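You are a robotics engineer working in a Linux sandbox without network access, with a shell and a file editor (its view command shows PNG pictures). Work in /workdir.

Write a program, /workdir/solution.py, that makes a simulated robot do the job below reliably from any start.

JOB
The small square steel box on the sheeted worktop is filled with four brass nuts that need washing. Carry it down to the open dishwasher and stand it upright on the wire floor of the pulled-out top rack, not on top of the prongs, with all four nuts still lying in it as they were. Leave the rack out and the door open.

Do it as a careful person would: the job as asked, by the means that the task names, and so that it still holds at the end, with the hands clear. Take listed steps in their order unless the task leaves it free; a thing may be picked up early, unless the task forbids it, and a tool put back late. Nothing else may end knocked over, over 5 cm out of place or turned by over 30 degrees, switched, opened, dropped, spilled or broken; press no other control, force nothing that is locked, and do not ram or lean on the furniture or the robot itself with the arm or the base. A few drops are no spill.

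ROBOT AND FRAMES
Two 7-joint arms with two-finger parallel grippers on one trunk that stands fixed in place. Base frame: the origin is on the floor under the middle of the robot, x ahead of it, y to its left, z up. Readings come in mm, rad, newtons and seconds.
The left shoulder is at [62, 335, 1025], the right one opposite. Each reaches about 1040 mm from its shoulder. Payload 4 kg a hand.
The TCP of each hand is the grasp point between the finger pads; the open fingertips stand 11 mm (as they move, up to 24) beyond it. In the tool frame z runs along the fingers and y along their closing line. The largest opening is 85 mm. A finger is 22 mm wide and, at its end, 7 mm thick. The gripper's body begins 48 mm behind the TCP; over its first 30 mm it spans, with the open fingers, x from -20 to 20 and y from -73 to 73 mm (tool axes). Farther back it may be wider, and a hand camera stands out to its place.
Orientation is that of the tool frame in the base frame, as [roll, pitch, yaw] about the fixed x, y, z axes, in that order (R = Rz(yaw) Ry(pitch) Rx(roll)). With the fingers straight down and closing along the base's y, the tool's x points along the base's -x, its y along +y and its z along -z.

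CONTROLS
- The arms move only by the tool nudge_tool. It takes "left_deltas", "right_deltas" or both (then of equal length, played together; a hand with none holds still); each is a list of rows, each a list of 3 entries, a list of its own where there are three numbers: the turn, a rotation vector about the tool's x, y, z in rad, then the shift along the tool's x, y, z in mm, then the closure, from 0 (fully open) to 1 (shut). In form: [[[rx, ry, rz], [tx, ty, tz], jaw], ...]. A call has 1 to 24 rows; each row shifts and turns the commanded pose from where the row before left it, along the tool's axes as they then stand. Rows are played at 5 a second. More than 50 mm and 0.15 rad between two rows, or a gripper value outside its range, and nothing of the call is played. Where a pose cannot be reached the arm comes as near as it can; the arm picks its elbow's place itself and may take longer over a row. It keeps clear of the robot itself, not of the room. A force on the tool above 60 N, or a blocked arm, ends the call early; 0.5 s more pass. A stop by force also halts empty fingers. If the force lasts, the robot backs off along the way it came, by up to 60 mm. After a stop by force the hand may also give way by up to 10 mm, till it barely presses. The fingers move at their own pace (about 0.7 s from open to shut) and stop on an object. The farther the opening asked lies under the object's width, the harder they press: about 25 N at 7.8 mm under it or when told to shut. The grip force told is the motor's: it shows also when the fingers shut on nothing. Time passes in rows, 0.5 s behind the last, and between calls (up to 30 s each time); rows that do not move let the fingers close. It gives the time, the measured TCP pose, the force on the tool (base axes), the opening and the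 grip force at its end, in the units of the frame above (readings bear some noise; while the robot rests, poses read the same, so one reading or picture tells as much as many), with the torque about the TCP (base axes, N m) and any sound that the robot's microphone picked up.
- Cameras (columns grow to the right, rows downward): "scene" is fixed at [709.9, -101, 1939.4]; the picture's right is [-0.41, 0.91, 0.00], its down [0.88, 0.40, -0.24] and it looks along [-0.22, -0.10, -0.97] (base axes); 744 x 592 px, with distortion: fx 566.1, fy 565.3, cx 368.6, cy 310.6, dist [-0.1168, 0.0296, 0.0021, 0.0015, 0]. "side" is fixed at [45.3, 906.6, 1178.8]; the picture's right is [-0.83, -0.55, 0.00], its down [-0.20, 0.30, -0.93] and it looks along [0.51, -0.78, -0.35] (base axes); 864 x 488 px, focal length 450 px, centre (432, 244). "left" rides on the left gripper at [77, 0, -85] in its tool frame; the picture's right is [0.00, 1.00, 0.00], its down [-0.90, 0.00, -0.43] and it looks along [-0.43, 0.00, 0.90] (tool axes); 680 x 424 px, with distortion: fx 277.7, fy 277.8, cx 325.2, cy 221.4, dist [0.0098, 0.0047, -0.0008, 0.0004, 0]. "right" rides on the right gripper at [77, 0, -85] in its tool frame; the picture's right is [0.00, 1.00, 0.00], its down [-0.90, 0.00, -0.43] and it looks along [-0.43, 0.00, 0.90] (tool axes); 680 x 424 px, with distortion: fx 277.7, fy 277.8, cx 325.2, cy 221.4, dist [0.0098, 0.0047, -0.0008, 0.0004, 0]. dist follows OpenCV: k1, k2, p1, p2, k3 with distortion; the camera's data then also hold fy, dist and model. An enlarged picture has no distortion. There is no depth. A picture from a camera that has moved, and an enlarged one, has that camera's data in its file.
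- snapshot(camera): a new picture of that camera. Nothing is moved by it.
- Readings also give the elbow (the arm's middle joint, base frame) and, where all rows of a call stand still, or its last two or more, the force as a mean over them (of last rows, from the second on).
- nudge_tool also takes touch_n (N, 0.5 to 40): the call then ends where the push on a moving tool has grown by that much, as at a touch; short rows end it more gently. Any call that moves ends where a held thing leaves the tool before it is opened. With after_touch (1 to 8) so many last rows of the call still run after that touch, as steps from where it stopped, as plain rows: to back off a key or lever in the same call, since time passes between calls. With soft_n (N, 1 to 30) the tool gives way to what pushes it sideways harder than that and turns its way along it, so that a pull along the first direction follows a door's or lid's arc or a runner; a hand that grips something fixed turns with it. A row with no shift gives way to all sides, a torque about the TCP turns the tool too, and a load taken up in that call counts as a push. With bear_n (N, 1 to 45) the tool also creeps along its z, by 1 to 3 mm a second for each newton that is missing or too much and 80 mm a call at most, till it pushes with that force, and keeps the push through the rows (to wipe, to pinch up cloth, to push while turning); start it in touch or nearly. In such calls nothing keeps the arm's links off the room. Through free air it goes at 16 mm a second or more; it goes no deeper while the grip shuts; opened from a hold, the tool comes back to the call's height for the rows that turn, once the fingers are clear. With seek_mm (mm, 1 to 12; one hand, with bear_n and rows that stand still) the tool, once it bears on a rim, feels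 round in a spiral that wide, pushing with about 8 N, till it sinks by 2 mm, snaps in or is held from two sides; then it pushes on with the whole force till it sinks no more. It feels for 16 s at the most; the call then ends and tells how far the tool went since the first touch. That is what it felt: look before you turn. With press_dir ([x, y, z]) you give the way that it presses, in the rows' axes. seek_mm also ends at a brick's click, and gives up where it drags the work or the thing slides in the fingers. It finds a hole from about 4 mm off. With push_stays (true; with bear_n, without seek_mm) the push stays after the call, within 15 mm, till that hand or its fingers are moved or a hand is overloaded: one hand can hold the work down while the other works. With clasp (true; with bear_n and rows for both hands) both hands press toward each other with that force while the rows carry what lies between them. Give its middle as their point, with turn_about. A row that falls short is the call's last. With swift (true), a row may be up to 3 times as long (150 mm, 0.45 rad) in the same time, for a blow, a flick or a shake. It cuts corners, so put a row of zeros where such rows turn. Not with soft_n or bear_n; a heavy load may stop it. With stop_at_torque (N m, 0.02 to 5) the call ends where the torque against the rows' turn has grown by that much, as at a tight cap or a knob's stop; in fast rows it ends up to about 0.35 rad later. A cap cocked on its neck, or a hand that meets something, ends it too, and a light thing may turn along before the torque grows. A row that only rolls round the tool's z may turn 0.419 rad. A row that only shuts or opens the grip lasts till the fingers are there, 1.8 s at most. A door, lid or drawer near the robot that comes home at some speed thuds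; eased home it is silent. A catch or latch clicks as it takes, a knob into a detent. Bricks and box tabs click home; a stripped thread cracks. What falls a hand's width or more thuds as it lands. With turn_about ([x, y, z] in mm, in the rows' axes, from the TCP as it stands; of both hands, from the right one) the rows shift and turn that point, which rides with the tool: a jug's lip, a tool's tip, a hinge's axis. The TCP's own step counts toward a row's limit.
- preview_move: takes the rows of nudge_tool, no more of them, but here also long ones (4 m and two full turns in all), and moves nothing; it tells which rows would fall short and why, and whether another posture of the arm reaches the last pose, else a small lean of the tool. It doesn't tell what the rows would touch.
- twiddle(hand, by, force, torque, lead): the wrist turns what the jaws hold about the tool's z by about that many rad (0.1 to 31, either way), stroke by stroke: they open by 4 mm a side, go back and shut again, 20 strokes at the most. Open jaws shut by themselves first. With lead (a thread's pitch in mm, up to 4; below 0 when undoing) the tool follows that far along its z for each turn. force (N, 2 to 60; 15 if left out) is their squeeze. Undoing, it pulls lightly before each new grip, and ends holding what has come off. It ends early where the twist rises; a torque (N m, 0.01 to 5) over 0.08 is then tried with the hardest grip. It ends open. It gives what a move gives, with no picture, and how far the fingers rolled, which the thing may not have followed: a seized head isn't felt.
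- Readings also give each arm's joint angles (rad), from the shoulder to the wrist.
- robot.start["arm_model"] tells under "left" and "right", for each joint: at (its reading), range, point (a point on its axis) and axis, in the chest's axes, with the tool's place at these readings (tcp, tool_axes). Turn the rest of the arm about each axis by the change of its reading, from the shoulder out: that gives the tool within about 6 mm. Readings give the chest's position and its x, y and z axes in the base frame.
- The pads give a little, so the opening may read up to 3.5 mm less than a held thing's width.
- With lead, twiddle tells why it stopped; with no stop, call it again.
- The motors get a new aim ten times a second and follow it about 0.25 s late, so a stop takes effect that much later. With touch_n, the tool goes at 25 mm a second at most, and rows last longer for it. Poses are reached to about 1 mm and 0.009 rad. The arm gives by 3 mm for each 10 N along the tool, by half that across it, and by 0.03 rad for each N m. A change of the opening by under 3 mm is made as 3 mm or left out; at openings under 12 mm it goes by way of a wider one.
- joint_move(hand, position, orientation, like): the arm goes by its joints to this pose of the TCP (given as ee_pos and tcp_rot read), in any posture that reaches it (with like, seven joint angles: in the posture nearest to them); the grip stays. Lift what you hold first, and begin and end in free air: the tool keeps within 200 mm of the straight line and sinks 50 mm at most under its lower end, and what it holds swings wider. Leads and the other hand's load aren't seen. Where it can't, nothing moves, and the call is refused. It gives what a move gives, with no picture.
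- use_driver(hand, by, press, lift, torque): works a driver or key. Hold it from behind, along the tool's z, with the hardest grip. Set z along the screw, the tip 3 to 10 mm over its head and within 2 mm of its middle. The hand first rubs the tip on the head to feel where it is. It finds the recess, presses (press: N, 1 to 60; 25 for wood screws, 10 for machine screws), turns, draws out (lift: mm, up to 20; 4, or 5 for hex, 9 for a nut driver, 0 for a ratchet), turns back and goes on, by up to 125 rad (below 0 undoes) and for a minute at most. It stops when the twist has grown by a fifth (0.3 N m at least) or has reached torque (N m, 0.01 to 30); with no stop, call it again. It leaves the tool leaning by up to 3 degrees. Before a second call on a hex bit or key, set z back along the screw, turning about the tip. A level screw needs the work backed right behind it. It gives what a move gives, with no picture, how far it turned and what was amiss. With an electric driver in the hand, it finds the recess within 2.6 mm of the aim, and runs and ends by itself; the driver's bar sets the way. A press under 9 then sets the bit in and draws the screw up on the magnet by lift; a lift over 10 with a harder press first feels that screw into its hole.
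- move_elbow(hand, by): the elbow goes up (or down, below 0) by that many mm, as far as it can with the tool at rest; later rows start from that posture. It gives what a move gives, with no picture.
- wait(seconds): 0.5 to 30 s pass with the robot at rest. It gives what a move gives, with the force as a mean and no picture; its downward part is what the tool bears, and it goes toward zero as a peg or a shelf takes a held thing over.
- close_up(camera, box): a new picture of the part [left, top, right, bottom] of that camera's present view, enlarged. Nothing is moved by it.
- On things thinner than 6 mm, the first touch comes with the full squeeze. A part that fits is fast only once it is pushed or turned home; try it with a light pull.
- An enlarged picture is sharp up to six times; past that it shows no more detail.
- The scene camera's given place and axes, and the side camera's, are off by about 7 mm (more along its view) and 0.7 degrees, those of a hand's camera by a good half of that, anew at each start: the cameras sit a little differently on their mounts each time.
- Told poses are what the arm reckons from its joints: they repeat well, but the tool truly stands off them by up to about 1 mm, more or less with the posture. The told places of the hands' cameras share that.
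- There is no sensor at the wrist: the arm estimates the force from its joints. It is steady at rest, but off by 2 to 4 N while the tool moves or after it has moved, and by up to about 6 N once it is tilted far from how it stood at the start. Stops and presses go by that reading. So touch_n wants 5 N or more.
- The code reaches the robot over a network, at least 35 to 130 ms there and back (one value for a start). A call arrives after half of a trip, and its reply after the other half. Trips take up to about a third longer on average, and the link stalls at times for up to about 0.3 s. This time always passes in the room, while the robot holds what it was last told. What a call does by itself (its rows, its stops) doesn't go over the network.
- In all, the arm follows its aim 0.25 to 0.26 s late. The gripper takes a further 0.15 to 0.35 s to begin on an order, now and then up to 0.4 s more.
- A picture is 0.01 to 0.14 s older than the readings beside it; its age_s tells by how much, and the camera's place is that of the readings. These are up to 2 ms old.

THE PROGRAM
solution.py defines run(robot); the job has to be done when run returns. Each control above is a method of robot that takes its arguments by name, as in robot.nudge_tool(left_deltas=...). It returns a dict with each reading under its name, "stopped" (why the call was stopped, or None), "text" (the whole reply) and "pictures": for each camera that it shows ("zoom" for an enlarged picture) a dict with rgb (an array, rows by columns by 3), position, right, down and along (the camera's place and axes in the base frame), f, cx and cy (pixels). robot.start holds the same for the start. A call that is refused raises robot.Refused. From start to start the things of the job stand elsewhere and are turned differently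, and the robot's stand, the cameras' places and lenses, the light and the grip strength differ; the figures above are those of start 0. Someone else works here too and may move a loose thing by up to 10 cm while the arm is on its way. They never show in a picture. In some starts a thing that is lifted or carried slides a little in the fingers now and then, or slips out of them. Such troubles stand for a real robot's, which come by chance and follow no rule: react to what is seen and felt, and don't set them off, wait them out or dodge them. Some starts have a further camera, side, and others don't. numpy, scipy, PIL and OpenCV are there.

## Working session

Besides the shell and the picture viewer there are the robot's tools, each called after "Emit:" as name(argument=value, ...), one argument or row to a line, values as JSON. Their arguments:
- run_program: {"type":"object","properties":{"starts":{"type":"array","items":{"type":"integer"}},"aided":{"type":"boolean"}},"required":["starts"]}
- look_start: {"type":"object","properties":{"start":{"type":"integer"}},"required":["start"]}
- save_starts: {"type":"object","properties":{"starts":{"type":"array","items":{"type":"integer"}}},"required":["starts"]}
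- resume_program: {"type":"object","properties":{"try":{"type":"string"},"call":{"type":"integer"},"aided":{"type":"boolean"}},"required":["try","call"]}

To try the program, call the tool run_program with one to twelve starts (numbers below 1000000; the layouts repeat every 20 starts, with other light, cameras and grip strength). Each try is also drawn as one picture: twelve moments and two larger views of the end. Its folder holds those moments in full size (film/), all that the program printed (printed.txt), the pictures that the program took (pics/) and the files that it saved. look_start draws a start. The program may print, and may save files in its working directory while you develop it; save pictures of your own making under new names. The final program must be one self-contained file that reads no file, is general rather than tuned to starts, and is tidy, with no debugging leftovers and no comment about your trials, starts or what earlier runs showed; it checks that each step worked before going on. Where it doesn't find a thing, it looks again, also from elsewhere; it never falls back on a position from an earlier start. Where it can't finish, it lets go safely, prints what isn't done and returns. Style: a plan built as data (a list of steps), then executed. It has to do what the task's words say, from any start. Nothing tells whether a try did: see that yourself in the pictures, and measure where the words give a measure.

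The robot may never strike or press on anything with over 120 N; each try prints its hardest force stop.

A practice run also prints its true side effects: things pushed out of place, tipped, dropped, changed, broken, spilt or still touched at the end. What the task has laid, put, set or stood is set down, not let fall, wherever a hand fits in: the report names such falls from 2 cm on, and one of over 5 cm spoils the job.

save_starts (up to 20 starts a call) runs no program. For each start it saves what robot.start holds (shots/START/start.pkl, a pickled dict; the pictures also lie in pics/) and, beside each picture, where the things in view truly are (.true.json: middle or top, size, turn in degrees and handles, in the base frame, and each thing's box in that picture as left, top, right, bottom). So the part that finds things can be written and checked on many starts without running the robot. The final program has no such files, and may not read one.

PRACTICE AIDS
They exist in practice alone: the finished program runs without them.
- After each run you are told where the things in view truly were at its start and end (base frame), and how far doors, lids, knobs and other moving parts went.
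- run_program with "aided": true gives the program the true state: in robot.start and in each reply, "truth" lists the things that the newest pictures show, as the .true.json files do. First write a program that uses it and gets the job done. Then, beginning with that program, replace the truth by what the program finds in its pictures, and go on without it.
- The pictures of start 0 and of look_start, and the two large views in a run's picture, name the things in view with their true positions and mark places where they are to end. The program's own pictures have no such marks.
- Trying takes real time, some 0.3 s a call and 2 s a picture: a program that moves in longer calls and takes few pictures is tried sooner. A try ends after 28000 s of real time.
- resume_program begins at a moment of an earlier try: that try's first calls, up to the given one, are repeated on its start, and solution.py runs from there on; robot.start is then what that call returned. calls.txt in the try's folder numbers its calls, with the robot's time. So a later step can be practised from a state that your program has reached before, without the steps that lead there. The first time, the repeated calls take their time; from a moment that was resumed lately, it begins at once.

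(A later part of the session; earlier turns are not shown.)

View /workdir/pics/m_scene_0.png

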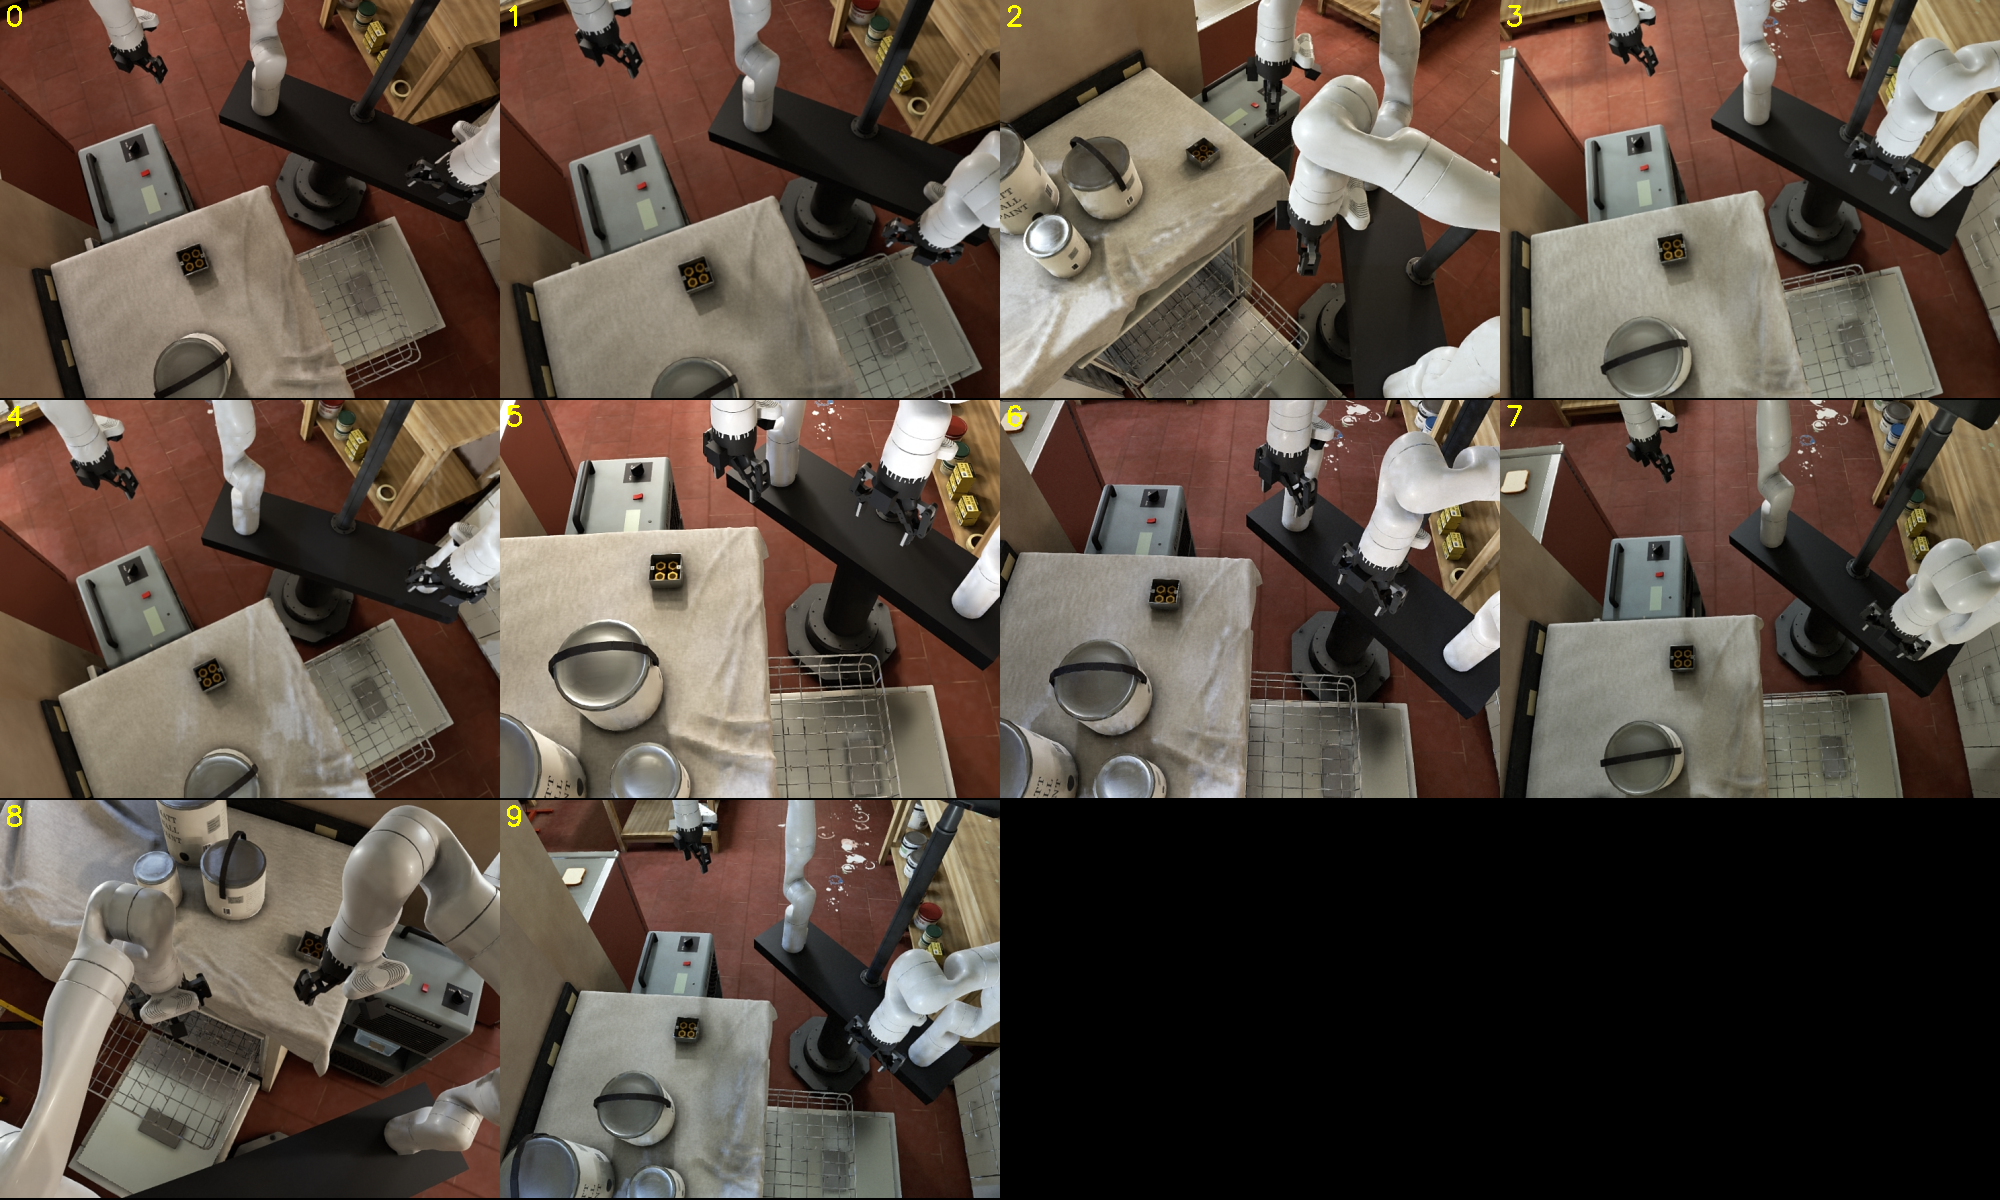

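View /workdir/pics/m_scene_10.png

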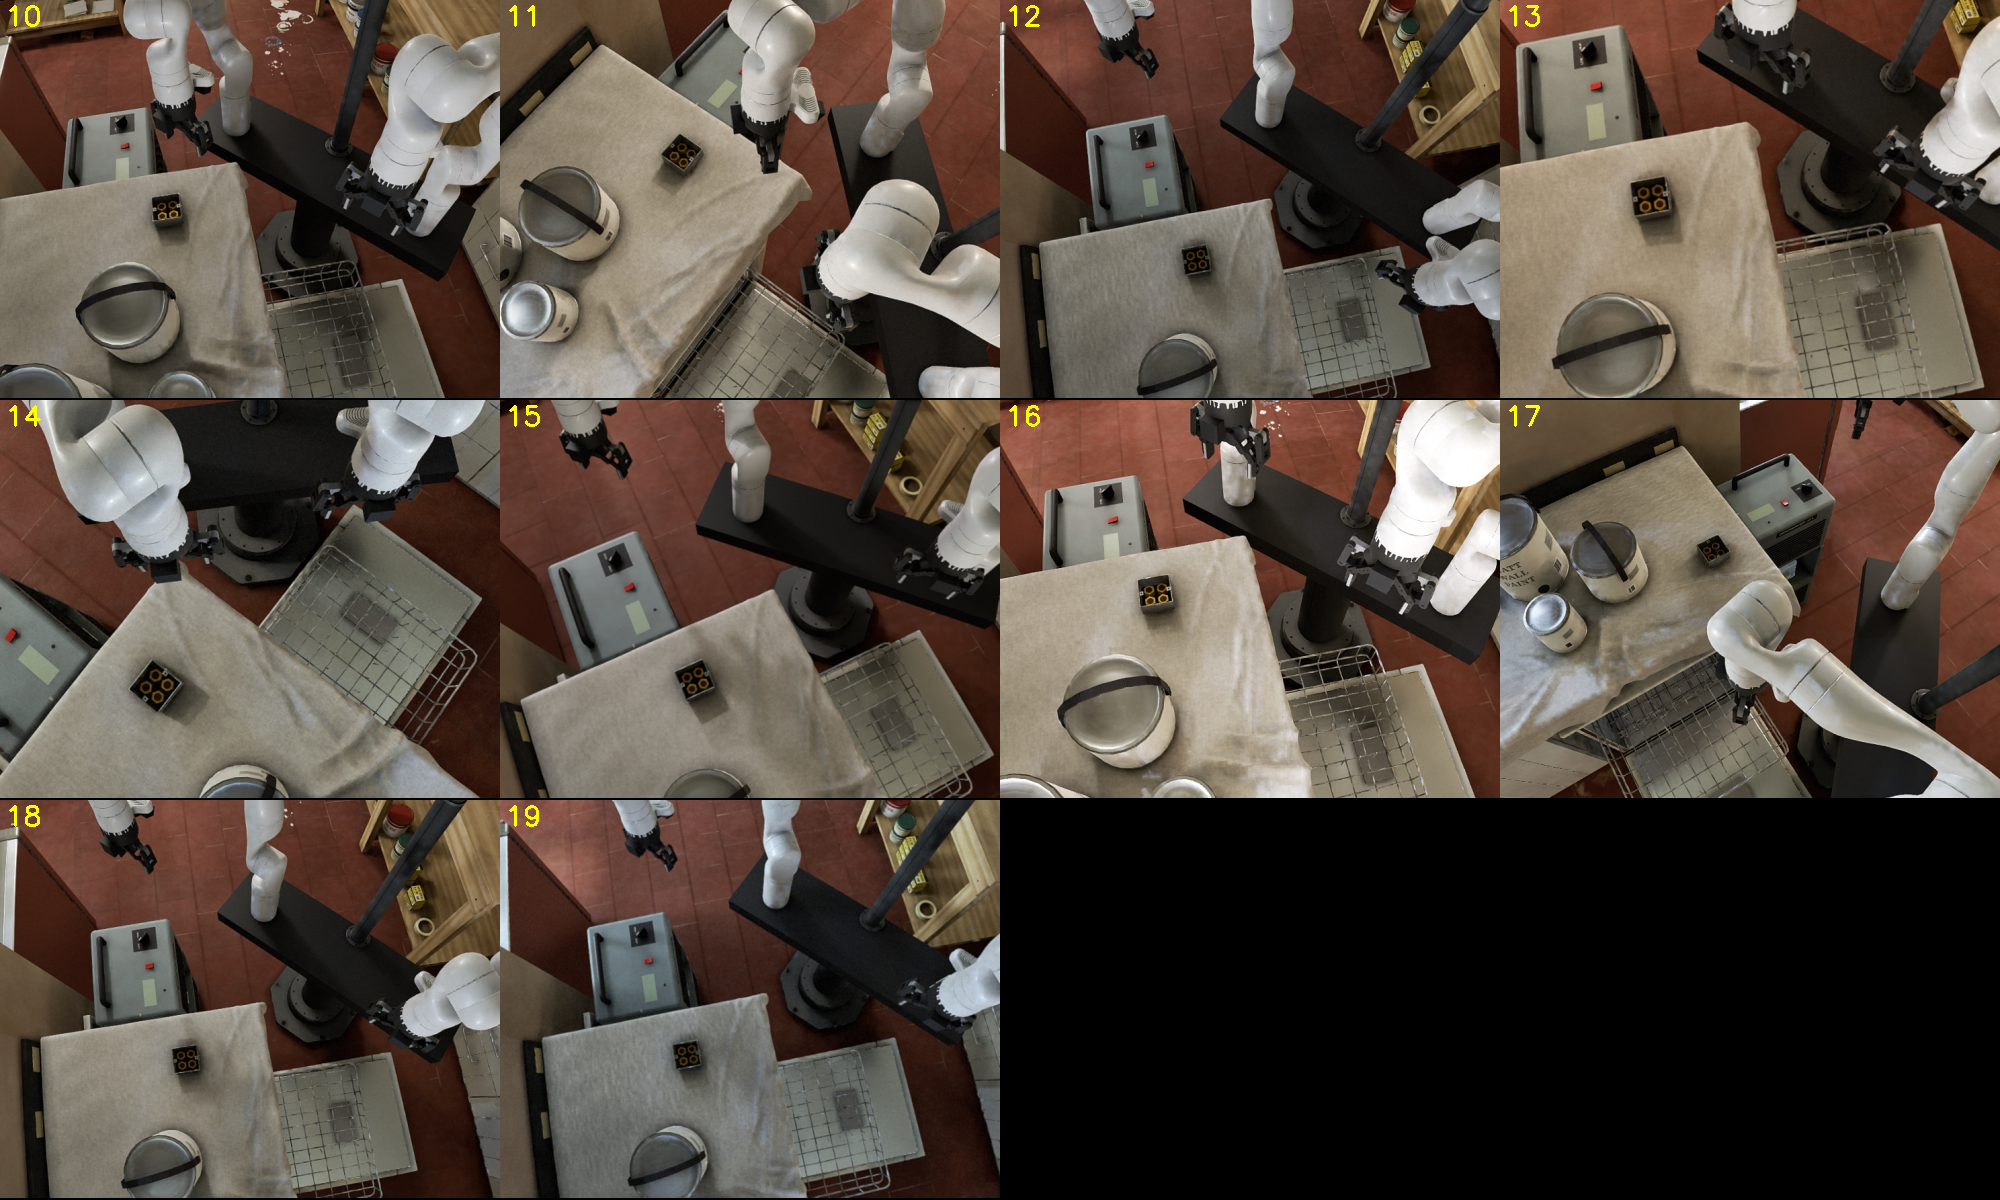

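View /workdir/pics/m_side_0.png

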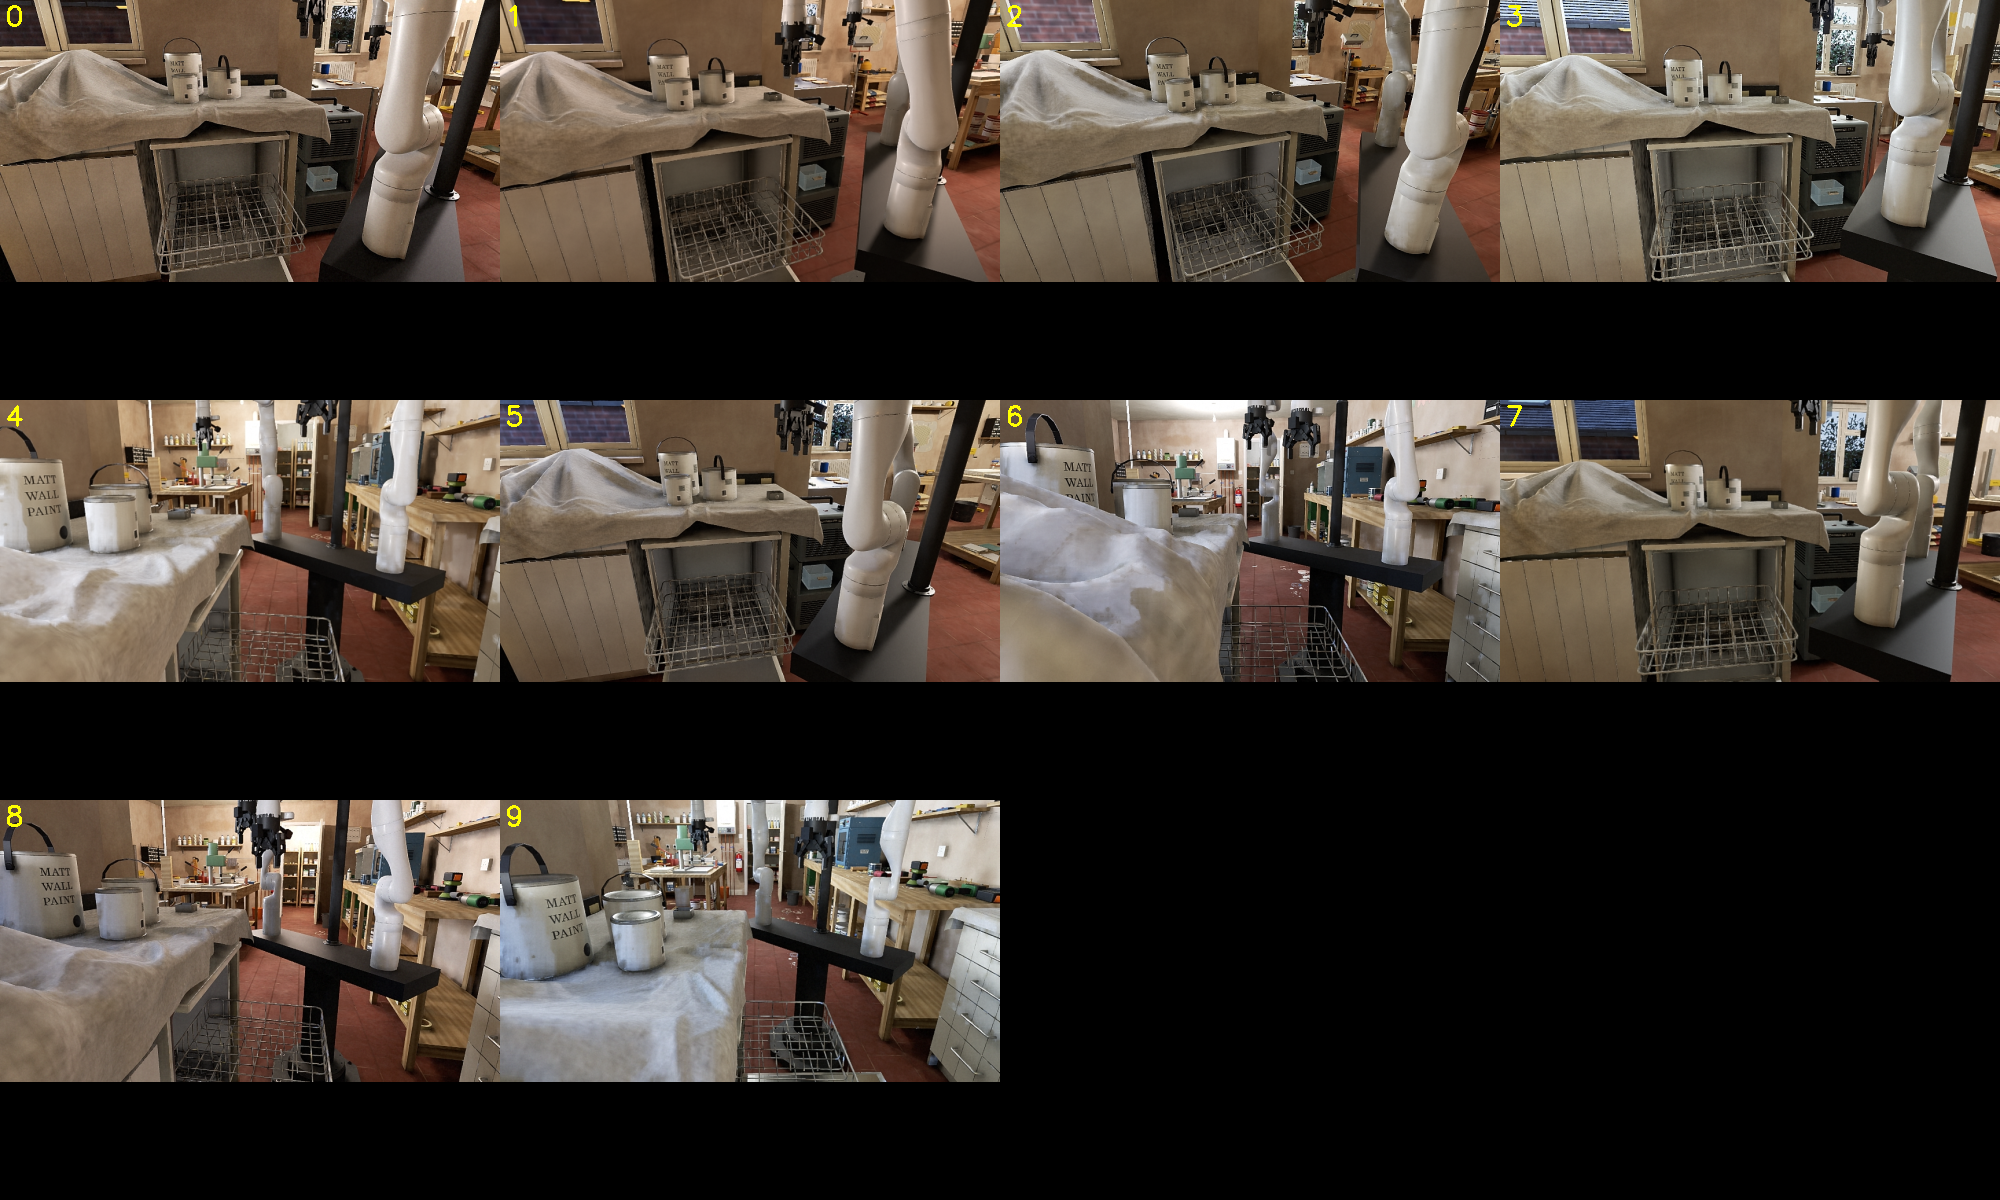

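View /workdir/pics/m_left_0.png

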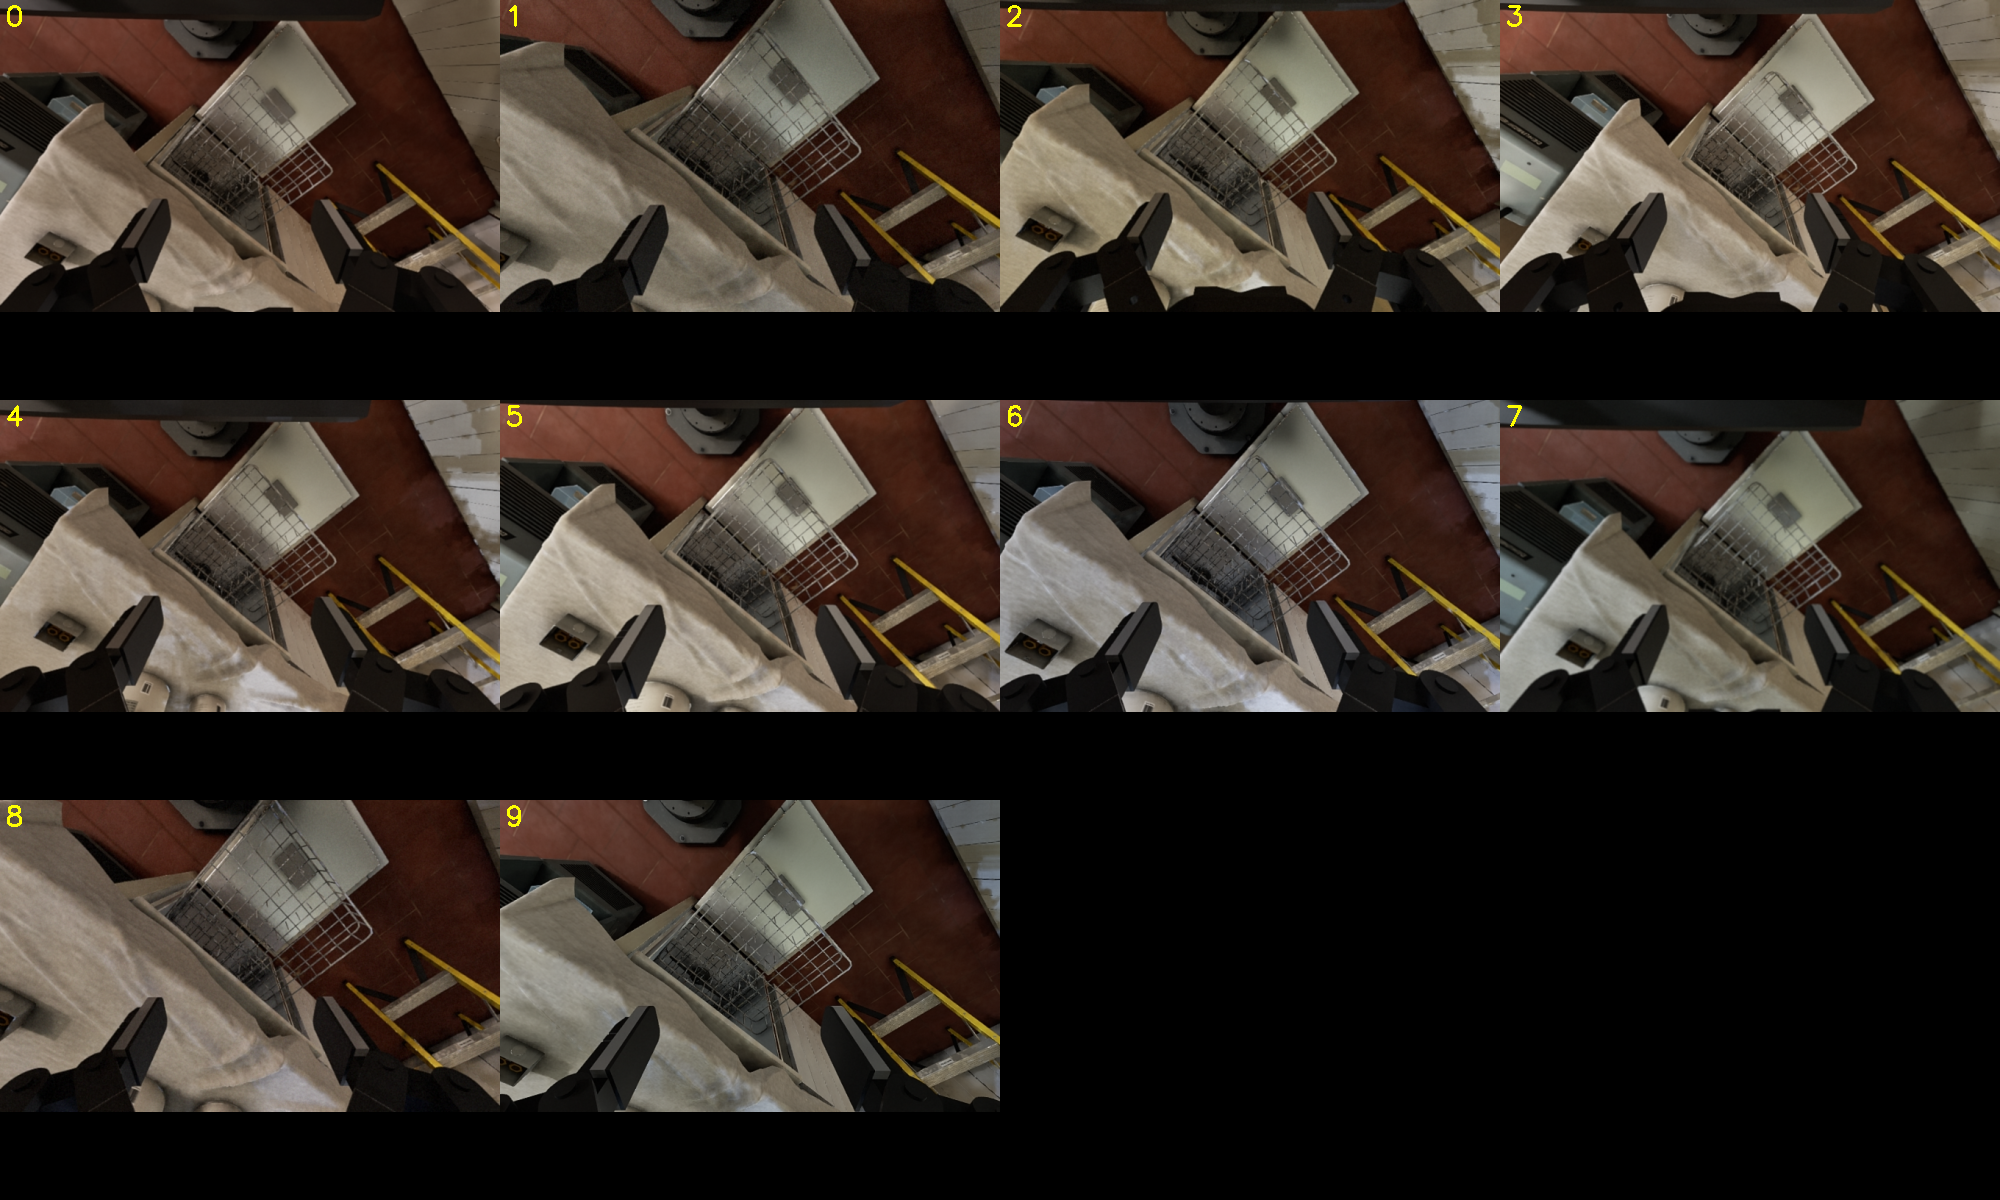

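```bash
cd /workdir; python3 - <<'E'
import cv2, json
a=cv2.imread('shots/0/pics/000_side.png')[270:488,250:550]
cv2.imwrite('pics/a.png',cv2.resize(a,None,fx=5,fy=5,interpolation=cv2.INTER_CUBIC))
a=cv2.imread('shots/14/pics/000_scene.png')[370:480,175:290]
b=cv2.imread('shots/13/pics/000_scene.png')[240:350,170:285]
cv2.imwrite('pics/b.png',cv2.resize(cv2.hconcat([a,b]),None,fx=6,fy=6,interpolation=cv2.INTER_CUBIC))
for s in (2,14): print(open(f'shots/{s}/pics/000_scene.true.json').read())
E
```

```text
{"time_s": 0.0, "things": [{"name": "steel back box", "centre": [587.0, -276.0, 929.0], "size": [70.0, 70.0, 35.0], "yaw": -45.0, "tilt": 0, "foot_top_z": [912.0, 947.0], "box": [276, 204, 328, 253]}, {"name": "top dishwasher rack floor", "top": [591.0, 166.0, 485.0], "size": [487.0, 446.0], "yaw": -135.0}, {"name": "brass cap nut", "centre": [567.0, -276.0, 923.0], "size": [21.0, 24.0, 14.0], "yaw": -45.0, "tilt": 0, "foot_top_z": [916.0, 930.0], "box": [306, 224, 318, 236]}, {"name": "brass cap nut", "centre": [587.0, -256.0, 923.0], "size": [21.0, 24.0, 14.0], "yaw": -45.0, "tilt": 0, "foot_top_z": [916.0, 930.0], "box": [295, 232, 306, 242]}, {"name": "brass cap nut", "centre": [587.0, -295.0, 923.0], "size": [21.0, 24.0, 14.0], "yaw": -45.0, "tilt": 0, "foot_top_z": [916.0, 930.0], "box": [297, 216, 309, 230]}, {"name": "brass cap nut", "centre": [607.0, -276.0, 923.0], "size": [21.0, 24.0, 14.0], "yaw": -45.0, "tilt": 0, "foot_top_z": [916.0, 930.0], "box": [286, 224, 298, 237]}, {"name": "paint tin handle", "centre": [831.0, -145.0, 1081.0], "handles": [[831.0, -145.0, 1118.0]], "moves": "turns", "axis": [0.8, -0.6, 0.0], "pivot": [831.0, -145.0, 1022.0], "now": -0.0, "shut_open": [-100.0, 100.0], "box": [102, 201, 189, 286]}]}
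{"time_s": 0.0, "things": [{"name": "steel back box", "centre": [588.0, -277.0, 929.0], "size": [70.0, 70.0, 35.0], "yaw": -45.0, "tilt": 0, "foot_top_z": [912.0, 947.0], "box": [191, 386, 273, 466]}, {"name": "top dishwasher rack floor", "top": [591.0, 166.0, 485.0], "size": [487.0, 446.0], "yaw": -135.0}, {"name": "brass cap nut", "centre": [569.0, -277.0, 923.0], "size": [21.0, 24.0, 14.0], "yaw": -45.0, "tilt": 0, "foot_top_z": [916.0, 930.0], "box": [223, 400, 242, 420]}, {"name": "brass cap nut", "centre": [588.0, -257.0, 923.0], "size": [21.0, 24.0, 14.0], "yaw": -45.0, "tilt": 0, "foot_top_z": [916.0, 930.0], "box": [240, 414, 260, 433]}, {"name": "brass cap nut", "centre": [588.0, -297.0, 923.0], "size": [21.0, 24.0, 14.0], "yaw": -45.0, "tilt": 0, "foot_top_z": [916.0, 930.0], "box": [208, 418, 228, 438]}, {"name": "brass cap nut", "centre": [608.0, -277.0, 923.0], "size": [21.0, 24.0, 14.0], "yaw": -45.0, "tilt": 0, "foot_top_z": [916.0, 930.0], "box": [226, 432, 246, 452]}, {"name": "paint tin handle", "centre": [832.0, -146.0, 1081.0], "handles": [[832.0, -146.0, 1118.0]], "moves": "turns", "axis": [0.8, -0.6, 0.0], "pivot": [832.0, -146.0, 1022.0], "now": -0.0, "shut_open": [-100.0, 100.0], "box": [368, 556, 411, 633]}, {"name": "paint tin", "centre": [832.0, -146.0, 984.0], "size": [170.0, 166.0, 145.0], "yaw": -37.0, "tilt": 0, "foot_top_z": [912.0, 1057.0], "box": [280, 541, 444, 633]}]}
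```

View /workdir/pics/a.png

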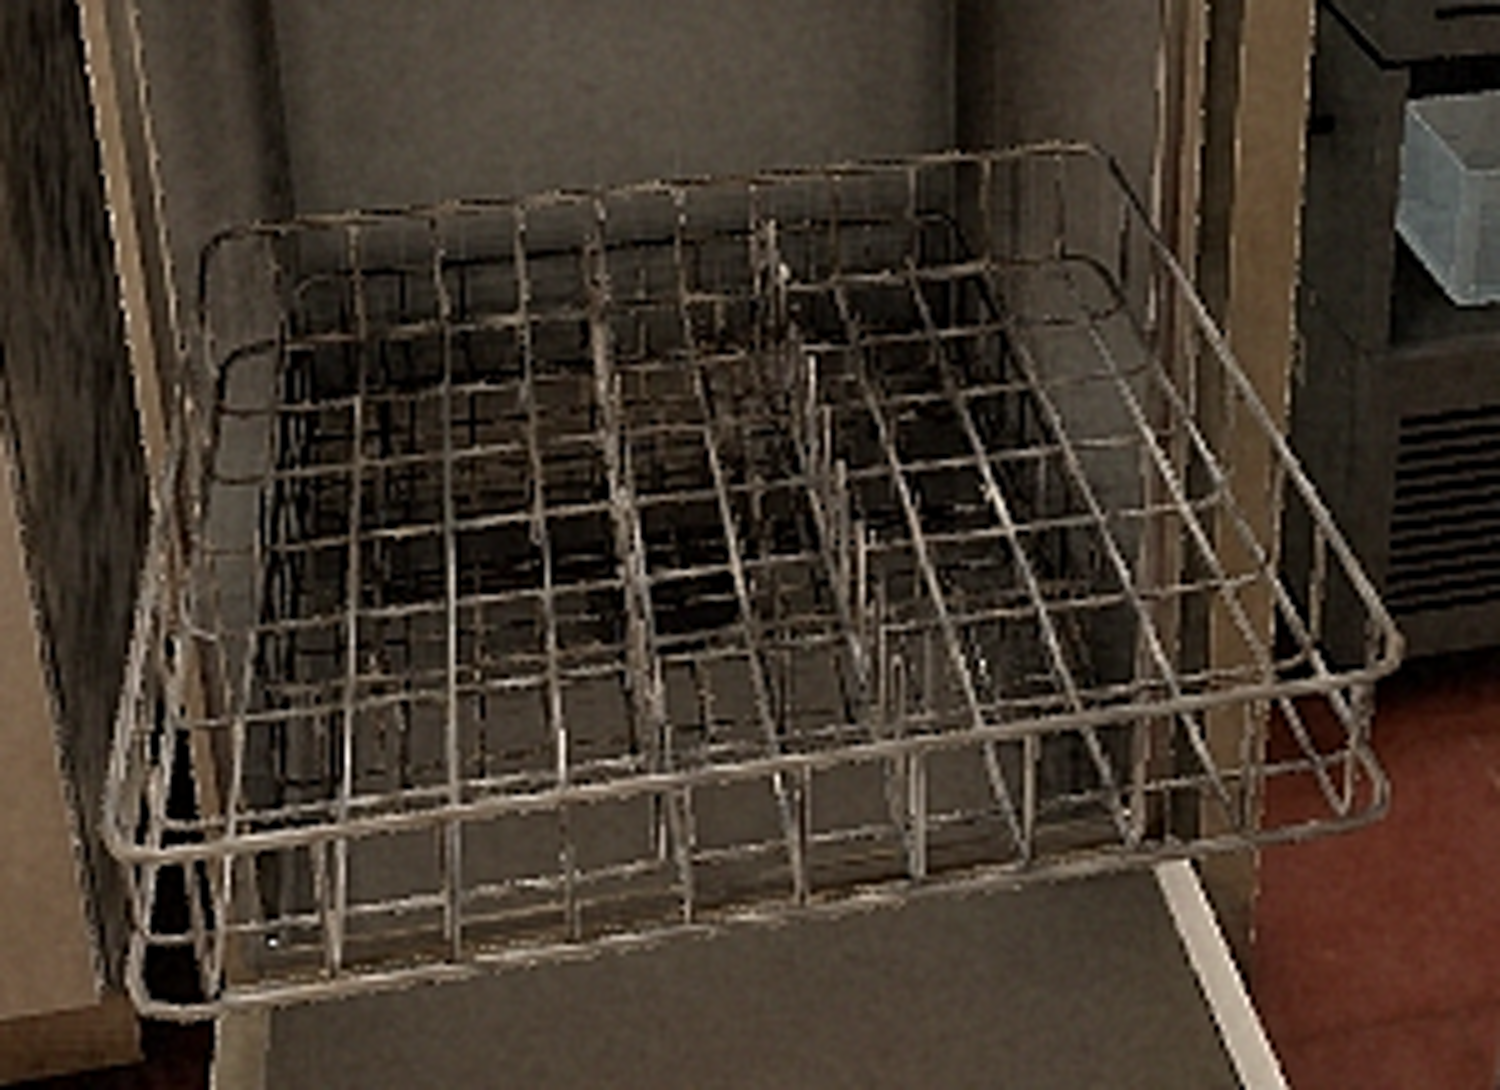

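View /workdir/pics/b.png

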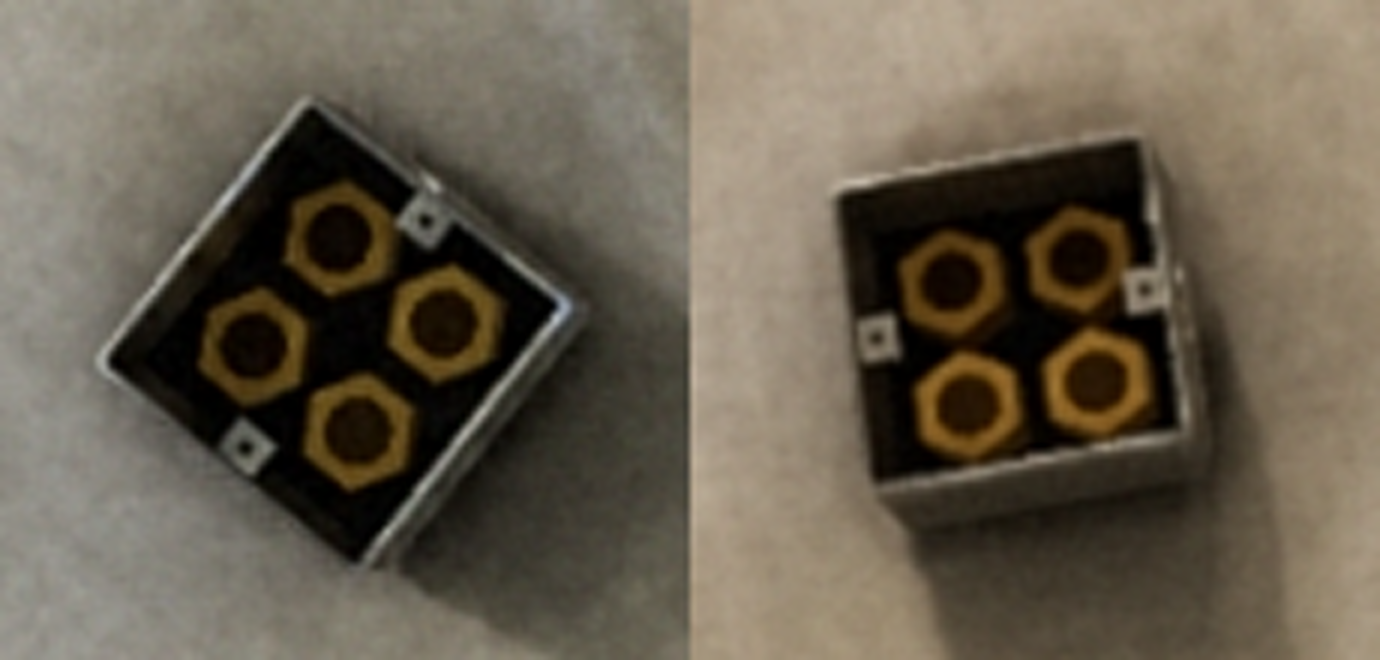

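```bash
cd /workdir; mkdir -p dev; cat > dev/explore1.py <<'E'
import numpy as np, pickle
from scipy.spatial.transform import Rotation as Rot

def pose(r,h):
    return np.array(r[h+'_ee_pos'],float), Rot.from_euler('xyz',r[h+'_tcp_rot']).as_matrix()
def down(yaw_deg,pitch=0):
    return (Rot.from_euler('z',yaw_deg,degrees=True)*Rot.from_euler('x',np.pi)*Rot.from_euler('y',pitch,degrees=True)).as_matrix()
def rows(p0,R0,p1,R1,jaw,step=40,turn=0.12):
    rv=Rot.from_matrix(R0.T@R1).as_rotvec()
    n=max(1,int(np.ceil(max(np.linalg.norm(p1-p0)/step,np.linalg.norm(rv)/turn))))
    out=[];R=R0
    for i in range(n):
        out.append([(rv/n).tolist(),(R.T@(p1-p0)/n).tolist(),jaw])
        R=R@Rot.from_rotvec(rv/n).as_matrix()
    return out
def run(robot):
    st={'r':robot.start}
    shots=[]
    def go(h,p,R,jaw=0):
        p0,R0=pose(st['r'],h)
        rs=rows(p0,R0,np.array(p,float),R,jaw)
        for i in range(0,len(rs),24):
            st['r']=robot.nudge_tool(**{h+'_deltas':rs[i:i+24]})
        r=st['r']
        p2,R2=pose(r,h)
        print(h,'goal',np.round(p),'err',np.round(p2-p,1),np.round(Rot.from_matrix(R.T@R2).as_rotvec(),3),r['stopped'],list(r['pictures']),r[h+'_joint angles'],r[h+'_elbow'],r[h+'_contact_force'],r['time_s'])
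    def snap(c):
        r=robot.snapshot(camera=c); shots.append((c,r)); return r
    T={t['name']:t for t in robot.start['truth']}
    b=np.array(T['steel back box']['centre']); k=np.array(T['top dishwasher rack floor']['top'])
    u=np.array([1,1,0])/2**.5; v=np.array([-1,1,0])/2**.5; z=np.array([0,0,1.])
    go('left',[350,560,1150],down(180))
    print(st['r']['text'])
    snap('left')
    go('right',b+[0,0,200],down(180))
    print(snap('right')['text'])
    go('right',b+[0,0,120],down(225))
    snap('right')
    go('right',b+[0,0,60],down(225))
    snap('right'); snap('side'); snap('scene')
    go('right',b+[0,0,130],down(225))
    q=k-150*u+130*v
    go('right',[q[0],q[1],1050],down(225))
    snap('right')
    go('right',[q[0],q[1],850],down(225))
    snap('right')
    go('right',[q[0],q[1],700],down(225))
    snap('right'); snap('side'); snap('scene'); snap('left')
    go('right',[q[0],q[1],700],down(180))
    snap('right')
    go('right',[q[0],q[1],700],down(135))
    snap('right'); snap('side')
    go('right',[q[0],q[1],640],down(135))
    snap('right'); snap('side')
    go('right',[q[0],q[1],850],down(135))
    snap('right')
    pickle.dump(shots,open('shots.pkl','wb'))
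E
cp dev/explore1.py solution.py
```

```text
(no output)
```

Emit:
run_program(
  starts=[0],
  aided=true,
)

```text
start 0: the program ran to its end; ended at 24 s after 30 calls; force stops 0; side effects: none; picture: runs/002_start0/film.png
truly, at the start (base frame, mm): steel back box middle [668.0, -286.0, 929.0], turned -45.0 degrees; top dishwasher rack floor top [626.0, 201.0, 485.0], turned -135.0 degrees; dehumidifier fan dial middle [410.0, -650.0, 811.0], turned to 0.0 degrees (shut 0.0, open 90.0); dehumidifier power switch middle [474.0, -573.0, 803.0], turned to -12.0 degrees (shut -12.0, open 12.0)
truly, at the end (base frame, mm): steel back box middle [668.0, -286.0, 929.0], turned -45.0 degrees; top dishwasher rack floor top [626.0, 201.0, 485.0], turned -135.0 degrees; top dishwasher rack middle [626.0, 201.0, 494.0], slid to 410.0 (shut 0.0, open 410.0)
truly, parts that move: dehumidifier fan dial turns from 0 (shut) to 90 (open) degrees: 0 at the start, 0 to 0 on the way, 0 at the end; dehumidifier power switch turns from -12 (shut) to 12 (open) degrees: -12 at the start, -12 to -12 on the way, -12 at the end; paint tin handle turns from -100 (shut) to 100 (open) degrees: -0 at the start, -0 to -0 on the way, -0 at the end; top dishwasher rack slides from 0 (shut) to 410 (open) mm: 410 at the start, 410 to 410 on the way, 410 at the end
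w: [55.2, 588.2, 1356.9]
right_ee_pos: [294.5, -586.3, 1103.3]
right_tcp_rot: [3.141, 0.002, 3.14]
right_contact_force: [-0.4, 0.1, 0.6]
right_moment: [0.06, -0.05, -0.02]
right_opening: 85.1
right_gripper_force: 0.1
right_joint angles: [-0.897, 0.084, -0.07, 1.588, 0.005, 1.47, -2.316]
right_elbow: [77.1, -360.0, 1443.8]
left joints allow a turn about the tool's z of: [0.175, -6.283]
chest position: [0.0, -0.1, 1024.9]
chest axes: [[1.0, 0.0, 0.0], [0.0, 1.0, 0.0], [0.0, 0.0, 1.0]]
right goal [ 668. -286. 1129.] err [-9.1 -6.2 -2. ] [-0.001 -0.     0.   ] None [] [0.194, 0.866, 0.878, 0.314, -0.723, 2.054, -3.063] [379.1, -275.2, 1293.9] [-0.1, 0.0, -0.1] 8.0
taken
right goal [ 668. -286. 1049.] err [ 0.5 -0.2  0.3] [ 0.001 -0.    -0.005] None [] [0.311, 0.836, 0.791, 0.686, -0.567, 1.759, -2.185] [363.1, -241.1, 1302.8] [0.1, -1.4, -0.2] 10.0
right goal [ 668. -286.  989.] err [-0.3 -0.1 -0.2] [-0.002 -0.002  0.005] None [] [0.365, 0.845, 0.785, 0.894, -0.559, 1.574, -2.142] [358.9, -224.2, 1301.1] [-0.1, -0.4, 0.6] 11.0
right goal [ 668. -286. 1059.] err [-0.3  0.4  1. ] [ 0.003 -0.002 -0.005] None [] [0.298, 0.831, 0.773, 0.654, -0.557, 1.784, -2.199] [362.2, -245.3, 1304.9] [-1.6, -0.6, 0.8] 12.5
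right goal [ 428.  187. 1050.] err [ 1.8  0.7 -2.1] [0.004 0.001 0.005] None [] [1.175, 1.009, 1.295, 0.457, -1.07, 1.96, -3.06] [208.0, -2.2, 1244.1] [-0.5, -0.3, -0.5] 16.5
right goal [428. 187. 850.] err [-0.5  1.   0.6] [-0.004  0.004 -0.005] None [] [1.379, 1.194, 1.283, 1.011, -1.103, 1.548, -2.78] [145.1, 54.0, 1174.0] [-0.2, -0.4, 0.9] 18.1
right goal [428. 187. 700.] err [ 1.  -0.7  0. ] [0.001 0.    0.003] None [] [1.384, 1.393, 1.187, 1.098, -1.229, 1.319, -2.723] [146.2, 76.0, 1093.0] [-0.2, 1.4, 0.6] 19.7
right goal [428. 187. 700.] err [-0.9 -0.1  0. ] [ 0.001 -0.002 -0.411] None [] [1.431, 1.536, 1.491, 1.103, -1.501, 1.513, -3.061] [129.9, 84.9, 1033.0] [0.2, 0.0, -0.2] 21.6
right goal [428. 187. 700.] err [-0.8  0.1  0.5] [ 1.000e-03 -3.000e-03 -1.197e+00] None [] [1.429, 1.534, 1.491, 1.103, -1.501, 1.513, -3.06] [129.9, 85.0, 1033.9] [0.1, 0.2, -0.3] 22.5
right goal [428. 187. 640.] err [-0.9  0.1 60.5] [ 1.000e-03 -3.000e-03 -1.197e+00] None [] [1.429, 1.534, 1.491, 1.103, -1.501, 1.513, -3.06] [129.9, 85.0, 1033.9] [0.2, 0.2, -0.2] 23.4
right goal [428. 187. 850.] err [-9.000e-01  1.000e-01 -1.496e+02] [ 1.000e-03 -3.000e-03 -1.197e+00] None [] [1.429, 1.534, 1.491, 1.103, -1.501, 1.513, -3.06] [129.9, 85.0, 1033.9] [0.2, 0.1, -0.2] 24.2
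```

```bash
cd /workdir; ls -R runs/002_start0; cat runs/002_start0/printed.txt | head -30; cat runs/002_start0/calls.txt | cut -c1-200
```

```text
runs/002_start0:
calls.txt
film
film.png
pics
printed.txt
shots.pkl
solution.py

runs/002_start0/film:
00_0s.png
01_0s.png
02_8s.png
03_8s.png
04_11s.png
05_11s.png
06_17s.png
07_17s.png
08_20s.png
09_20s.png
10_24s.png
11_24s.png

runs/002_start0/pics:
000_left.json
000_left.png
000_right.json
000_right.png
000_scene.json
000_scene.png
000_side.json
000_side.png
002_left.json
002_left.png
005_right.json
005_right.png
007_right.json
007_right.png
009_right.json
009_right.png
010_side.json
010_side.png
011_scene.json
011_scene.png
015_right.json
015_right.png
017_right.json
017_right.png
019_right.json
019_right.png
020_side.json
020_side.png
021_scene.json
021_scene.png
022_left.json
022_left.png
024_right.json
024_right.png
026_right.json
026_right.png
027_side.json
027_side.png
029_right.json
029_right.png
030_side.json
030_side.png
032_right.json
032_right.png
left goal [ 350  560 1150] err [ 0.2 -0.7  1.2] [0.001 0.    0.   ] None [] [1.513, -0.675, 1.262, 1.403, 0.679, 1.894, 3.061] [55.2, 588.2, 1356.9] [0.8, 0.3, -0.8] 4.3
time_s: 4.3
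left_ee_pos: [350.2, 559.3, 1151.2]
left_tcp_rot: [-3.141, 0.0, -3.142]
left_contact_force: [0.8, 0.3, -0.8]
left_moment: [-0.05, 0.33, 0.04]
left_opening: 85.1
left_gripper_force: 0.0
left_joint angles: [1.513, -0.675, 1.262, 1.403, 0.679, 1.894, 3.061]
left_elbow: [55.2, 588.2, 1356.9]
right_ee_pos: [294.5, -586.3, 1103.3]
right_tcp_rot: [3.141, 0.002, 3.14]
right_contact_force: [-0.4, 0.1, 0.6]
right_moment: [0.06, -0.05, -0.02]
right_opening: 85.1
right_gripper_force: 0.1
right_joint angles: [-0.897, 0.084, -0.07, 1.588, 0.005, 1.47, -2.316]
right_elbow: [77.1, -360.0, 1443.8]
left joints allow a turn about the tool's z of: [0.175, -6.283]
chest position: [0.0, -0.1, 1024.9]
chest axes: [[1.0, 0.0, 0.0], [0.0, 1.0, 0.0], [0.0, 0.0, 1.0]]
right goal [ 668. -286. 1129.] err [-9.1 -6.2 -2. ] [-0.001 -0.     0.   ] None [] [0.194, 0.866, 0.878, 0.314, -0.723, 2.054, -3.063] [379.1, -275.2, 1293.9] [-0.1, 0.0, -0.1] 8.0
taken
right goal [ 668. -286. 1049.] err [ 0.5 -0.2  0.3] [ 0.001 -0.    -0.005] None [] [0.311, 0.836, 0.791, 0.686, -0.567, 1.759, -2.185] [363.1, -241.1, 1302.8] [0.1, -1.4, -0.2] 10.0
right goal [ 668. -286.  989.] err [-0.3 -0.1 -0.2] [-0.002 -0.002  0.005] None [] [0.365, 0.845, 0.785, 0.894, -0.559, 1.574, -2.142] [358.9, -224.2, 1301.1] [-0.1, -0.4, 0.6] 11.0
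right goal [ 668. -286. 1059.] err [-0.3  0.4  1. ] [ 0.003 -0.002 -0.005] None [] [0.298, 0.831, 0.773, 0.654, -0.557, 1.784, -2.199] [362.2, -245.3, 1304.9] [-1.6, -0.6, 0.8] 12.5
right goal [ 428.  187. 1050.] err [ 1.8  0.7 -2.1] [0.004 0.001 0.005] None [] [1.175, 1.009, 1.295, 0.457, -1.07, 1.96, -3.06] [208.0, -2.2, 1244.1] [-0.5, -0.3, -0.5] 16.5
right goal [428. 187. 850.] err [-0.5  1.   0.6] [-0.004  0.004 -0.005] None [] [1.379, 1.194, 1.283, 1.011, -1.103, 1.548, -2.78] [145.1, 54.0, 1174.0] [-0.2, -0.4, 0.9] 18.1
right goal [428. 187. 700.] err [ 1.  -0.7  0. ] [0.001 0.    0.003] None [] [1.384, 1.393, 1.187, 1.098, -1.229, 1.319, -2.723] [146.2, 76.0, 1093.0] [-0.2, 1.4, 0.6] 19.7
right goal [428. 187. 700.] err [-0.9 -0.1  0. ] [ 0.001 -0.002 -0.411] None [] [1.431, 1.536, 1.491, 1.103, -1.501, 1.513, -3.061] [129.9, 84.9, 1033.0] [0.2, 0.0, -0.2] 21.6
1 4.3 s nudge_tool
2 4.3 s snapshot
3 8.0 s nudge_tool
4 8.1 s snapshot
5 10.0 s nudge_tool
6 10.1 s snapshot
7 11.0 s nudge_tool
8 11.2 s snapshot
9 11.3 s snapshot
10 11.3 s snapshot
11 12.5 s nudge_tool
12 16.5 s nudge_tool
13 16.6 s snapshot
14 18.1 s nudge_tool
15 18.2 s snapshot
16 19.7 s nudge_tool
17 19.8 s snapshot
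18 19.8 s snapshot
19 19.9 s snapshot
20 20.0 s snapshot
21 21.6 s nudge_tool
22 21.7 s snapshot
23 22.5 s nudge_tool
24 22.5 s snapshot
25 22.6 s snapshot
26 23.4 s nudge_tool
27 23.4 s snapshot
28 23.5 s snapshot
29 24.2 s nudge_tool
30 24.3 s snapshot
```

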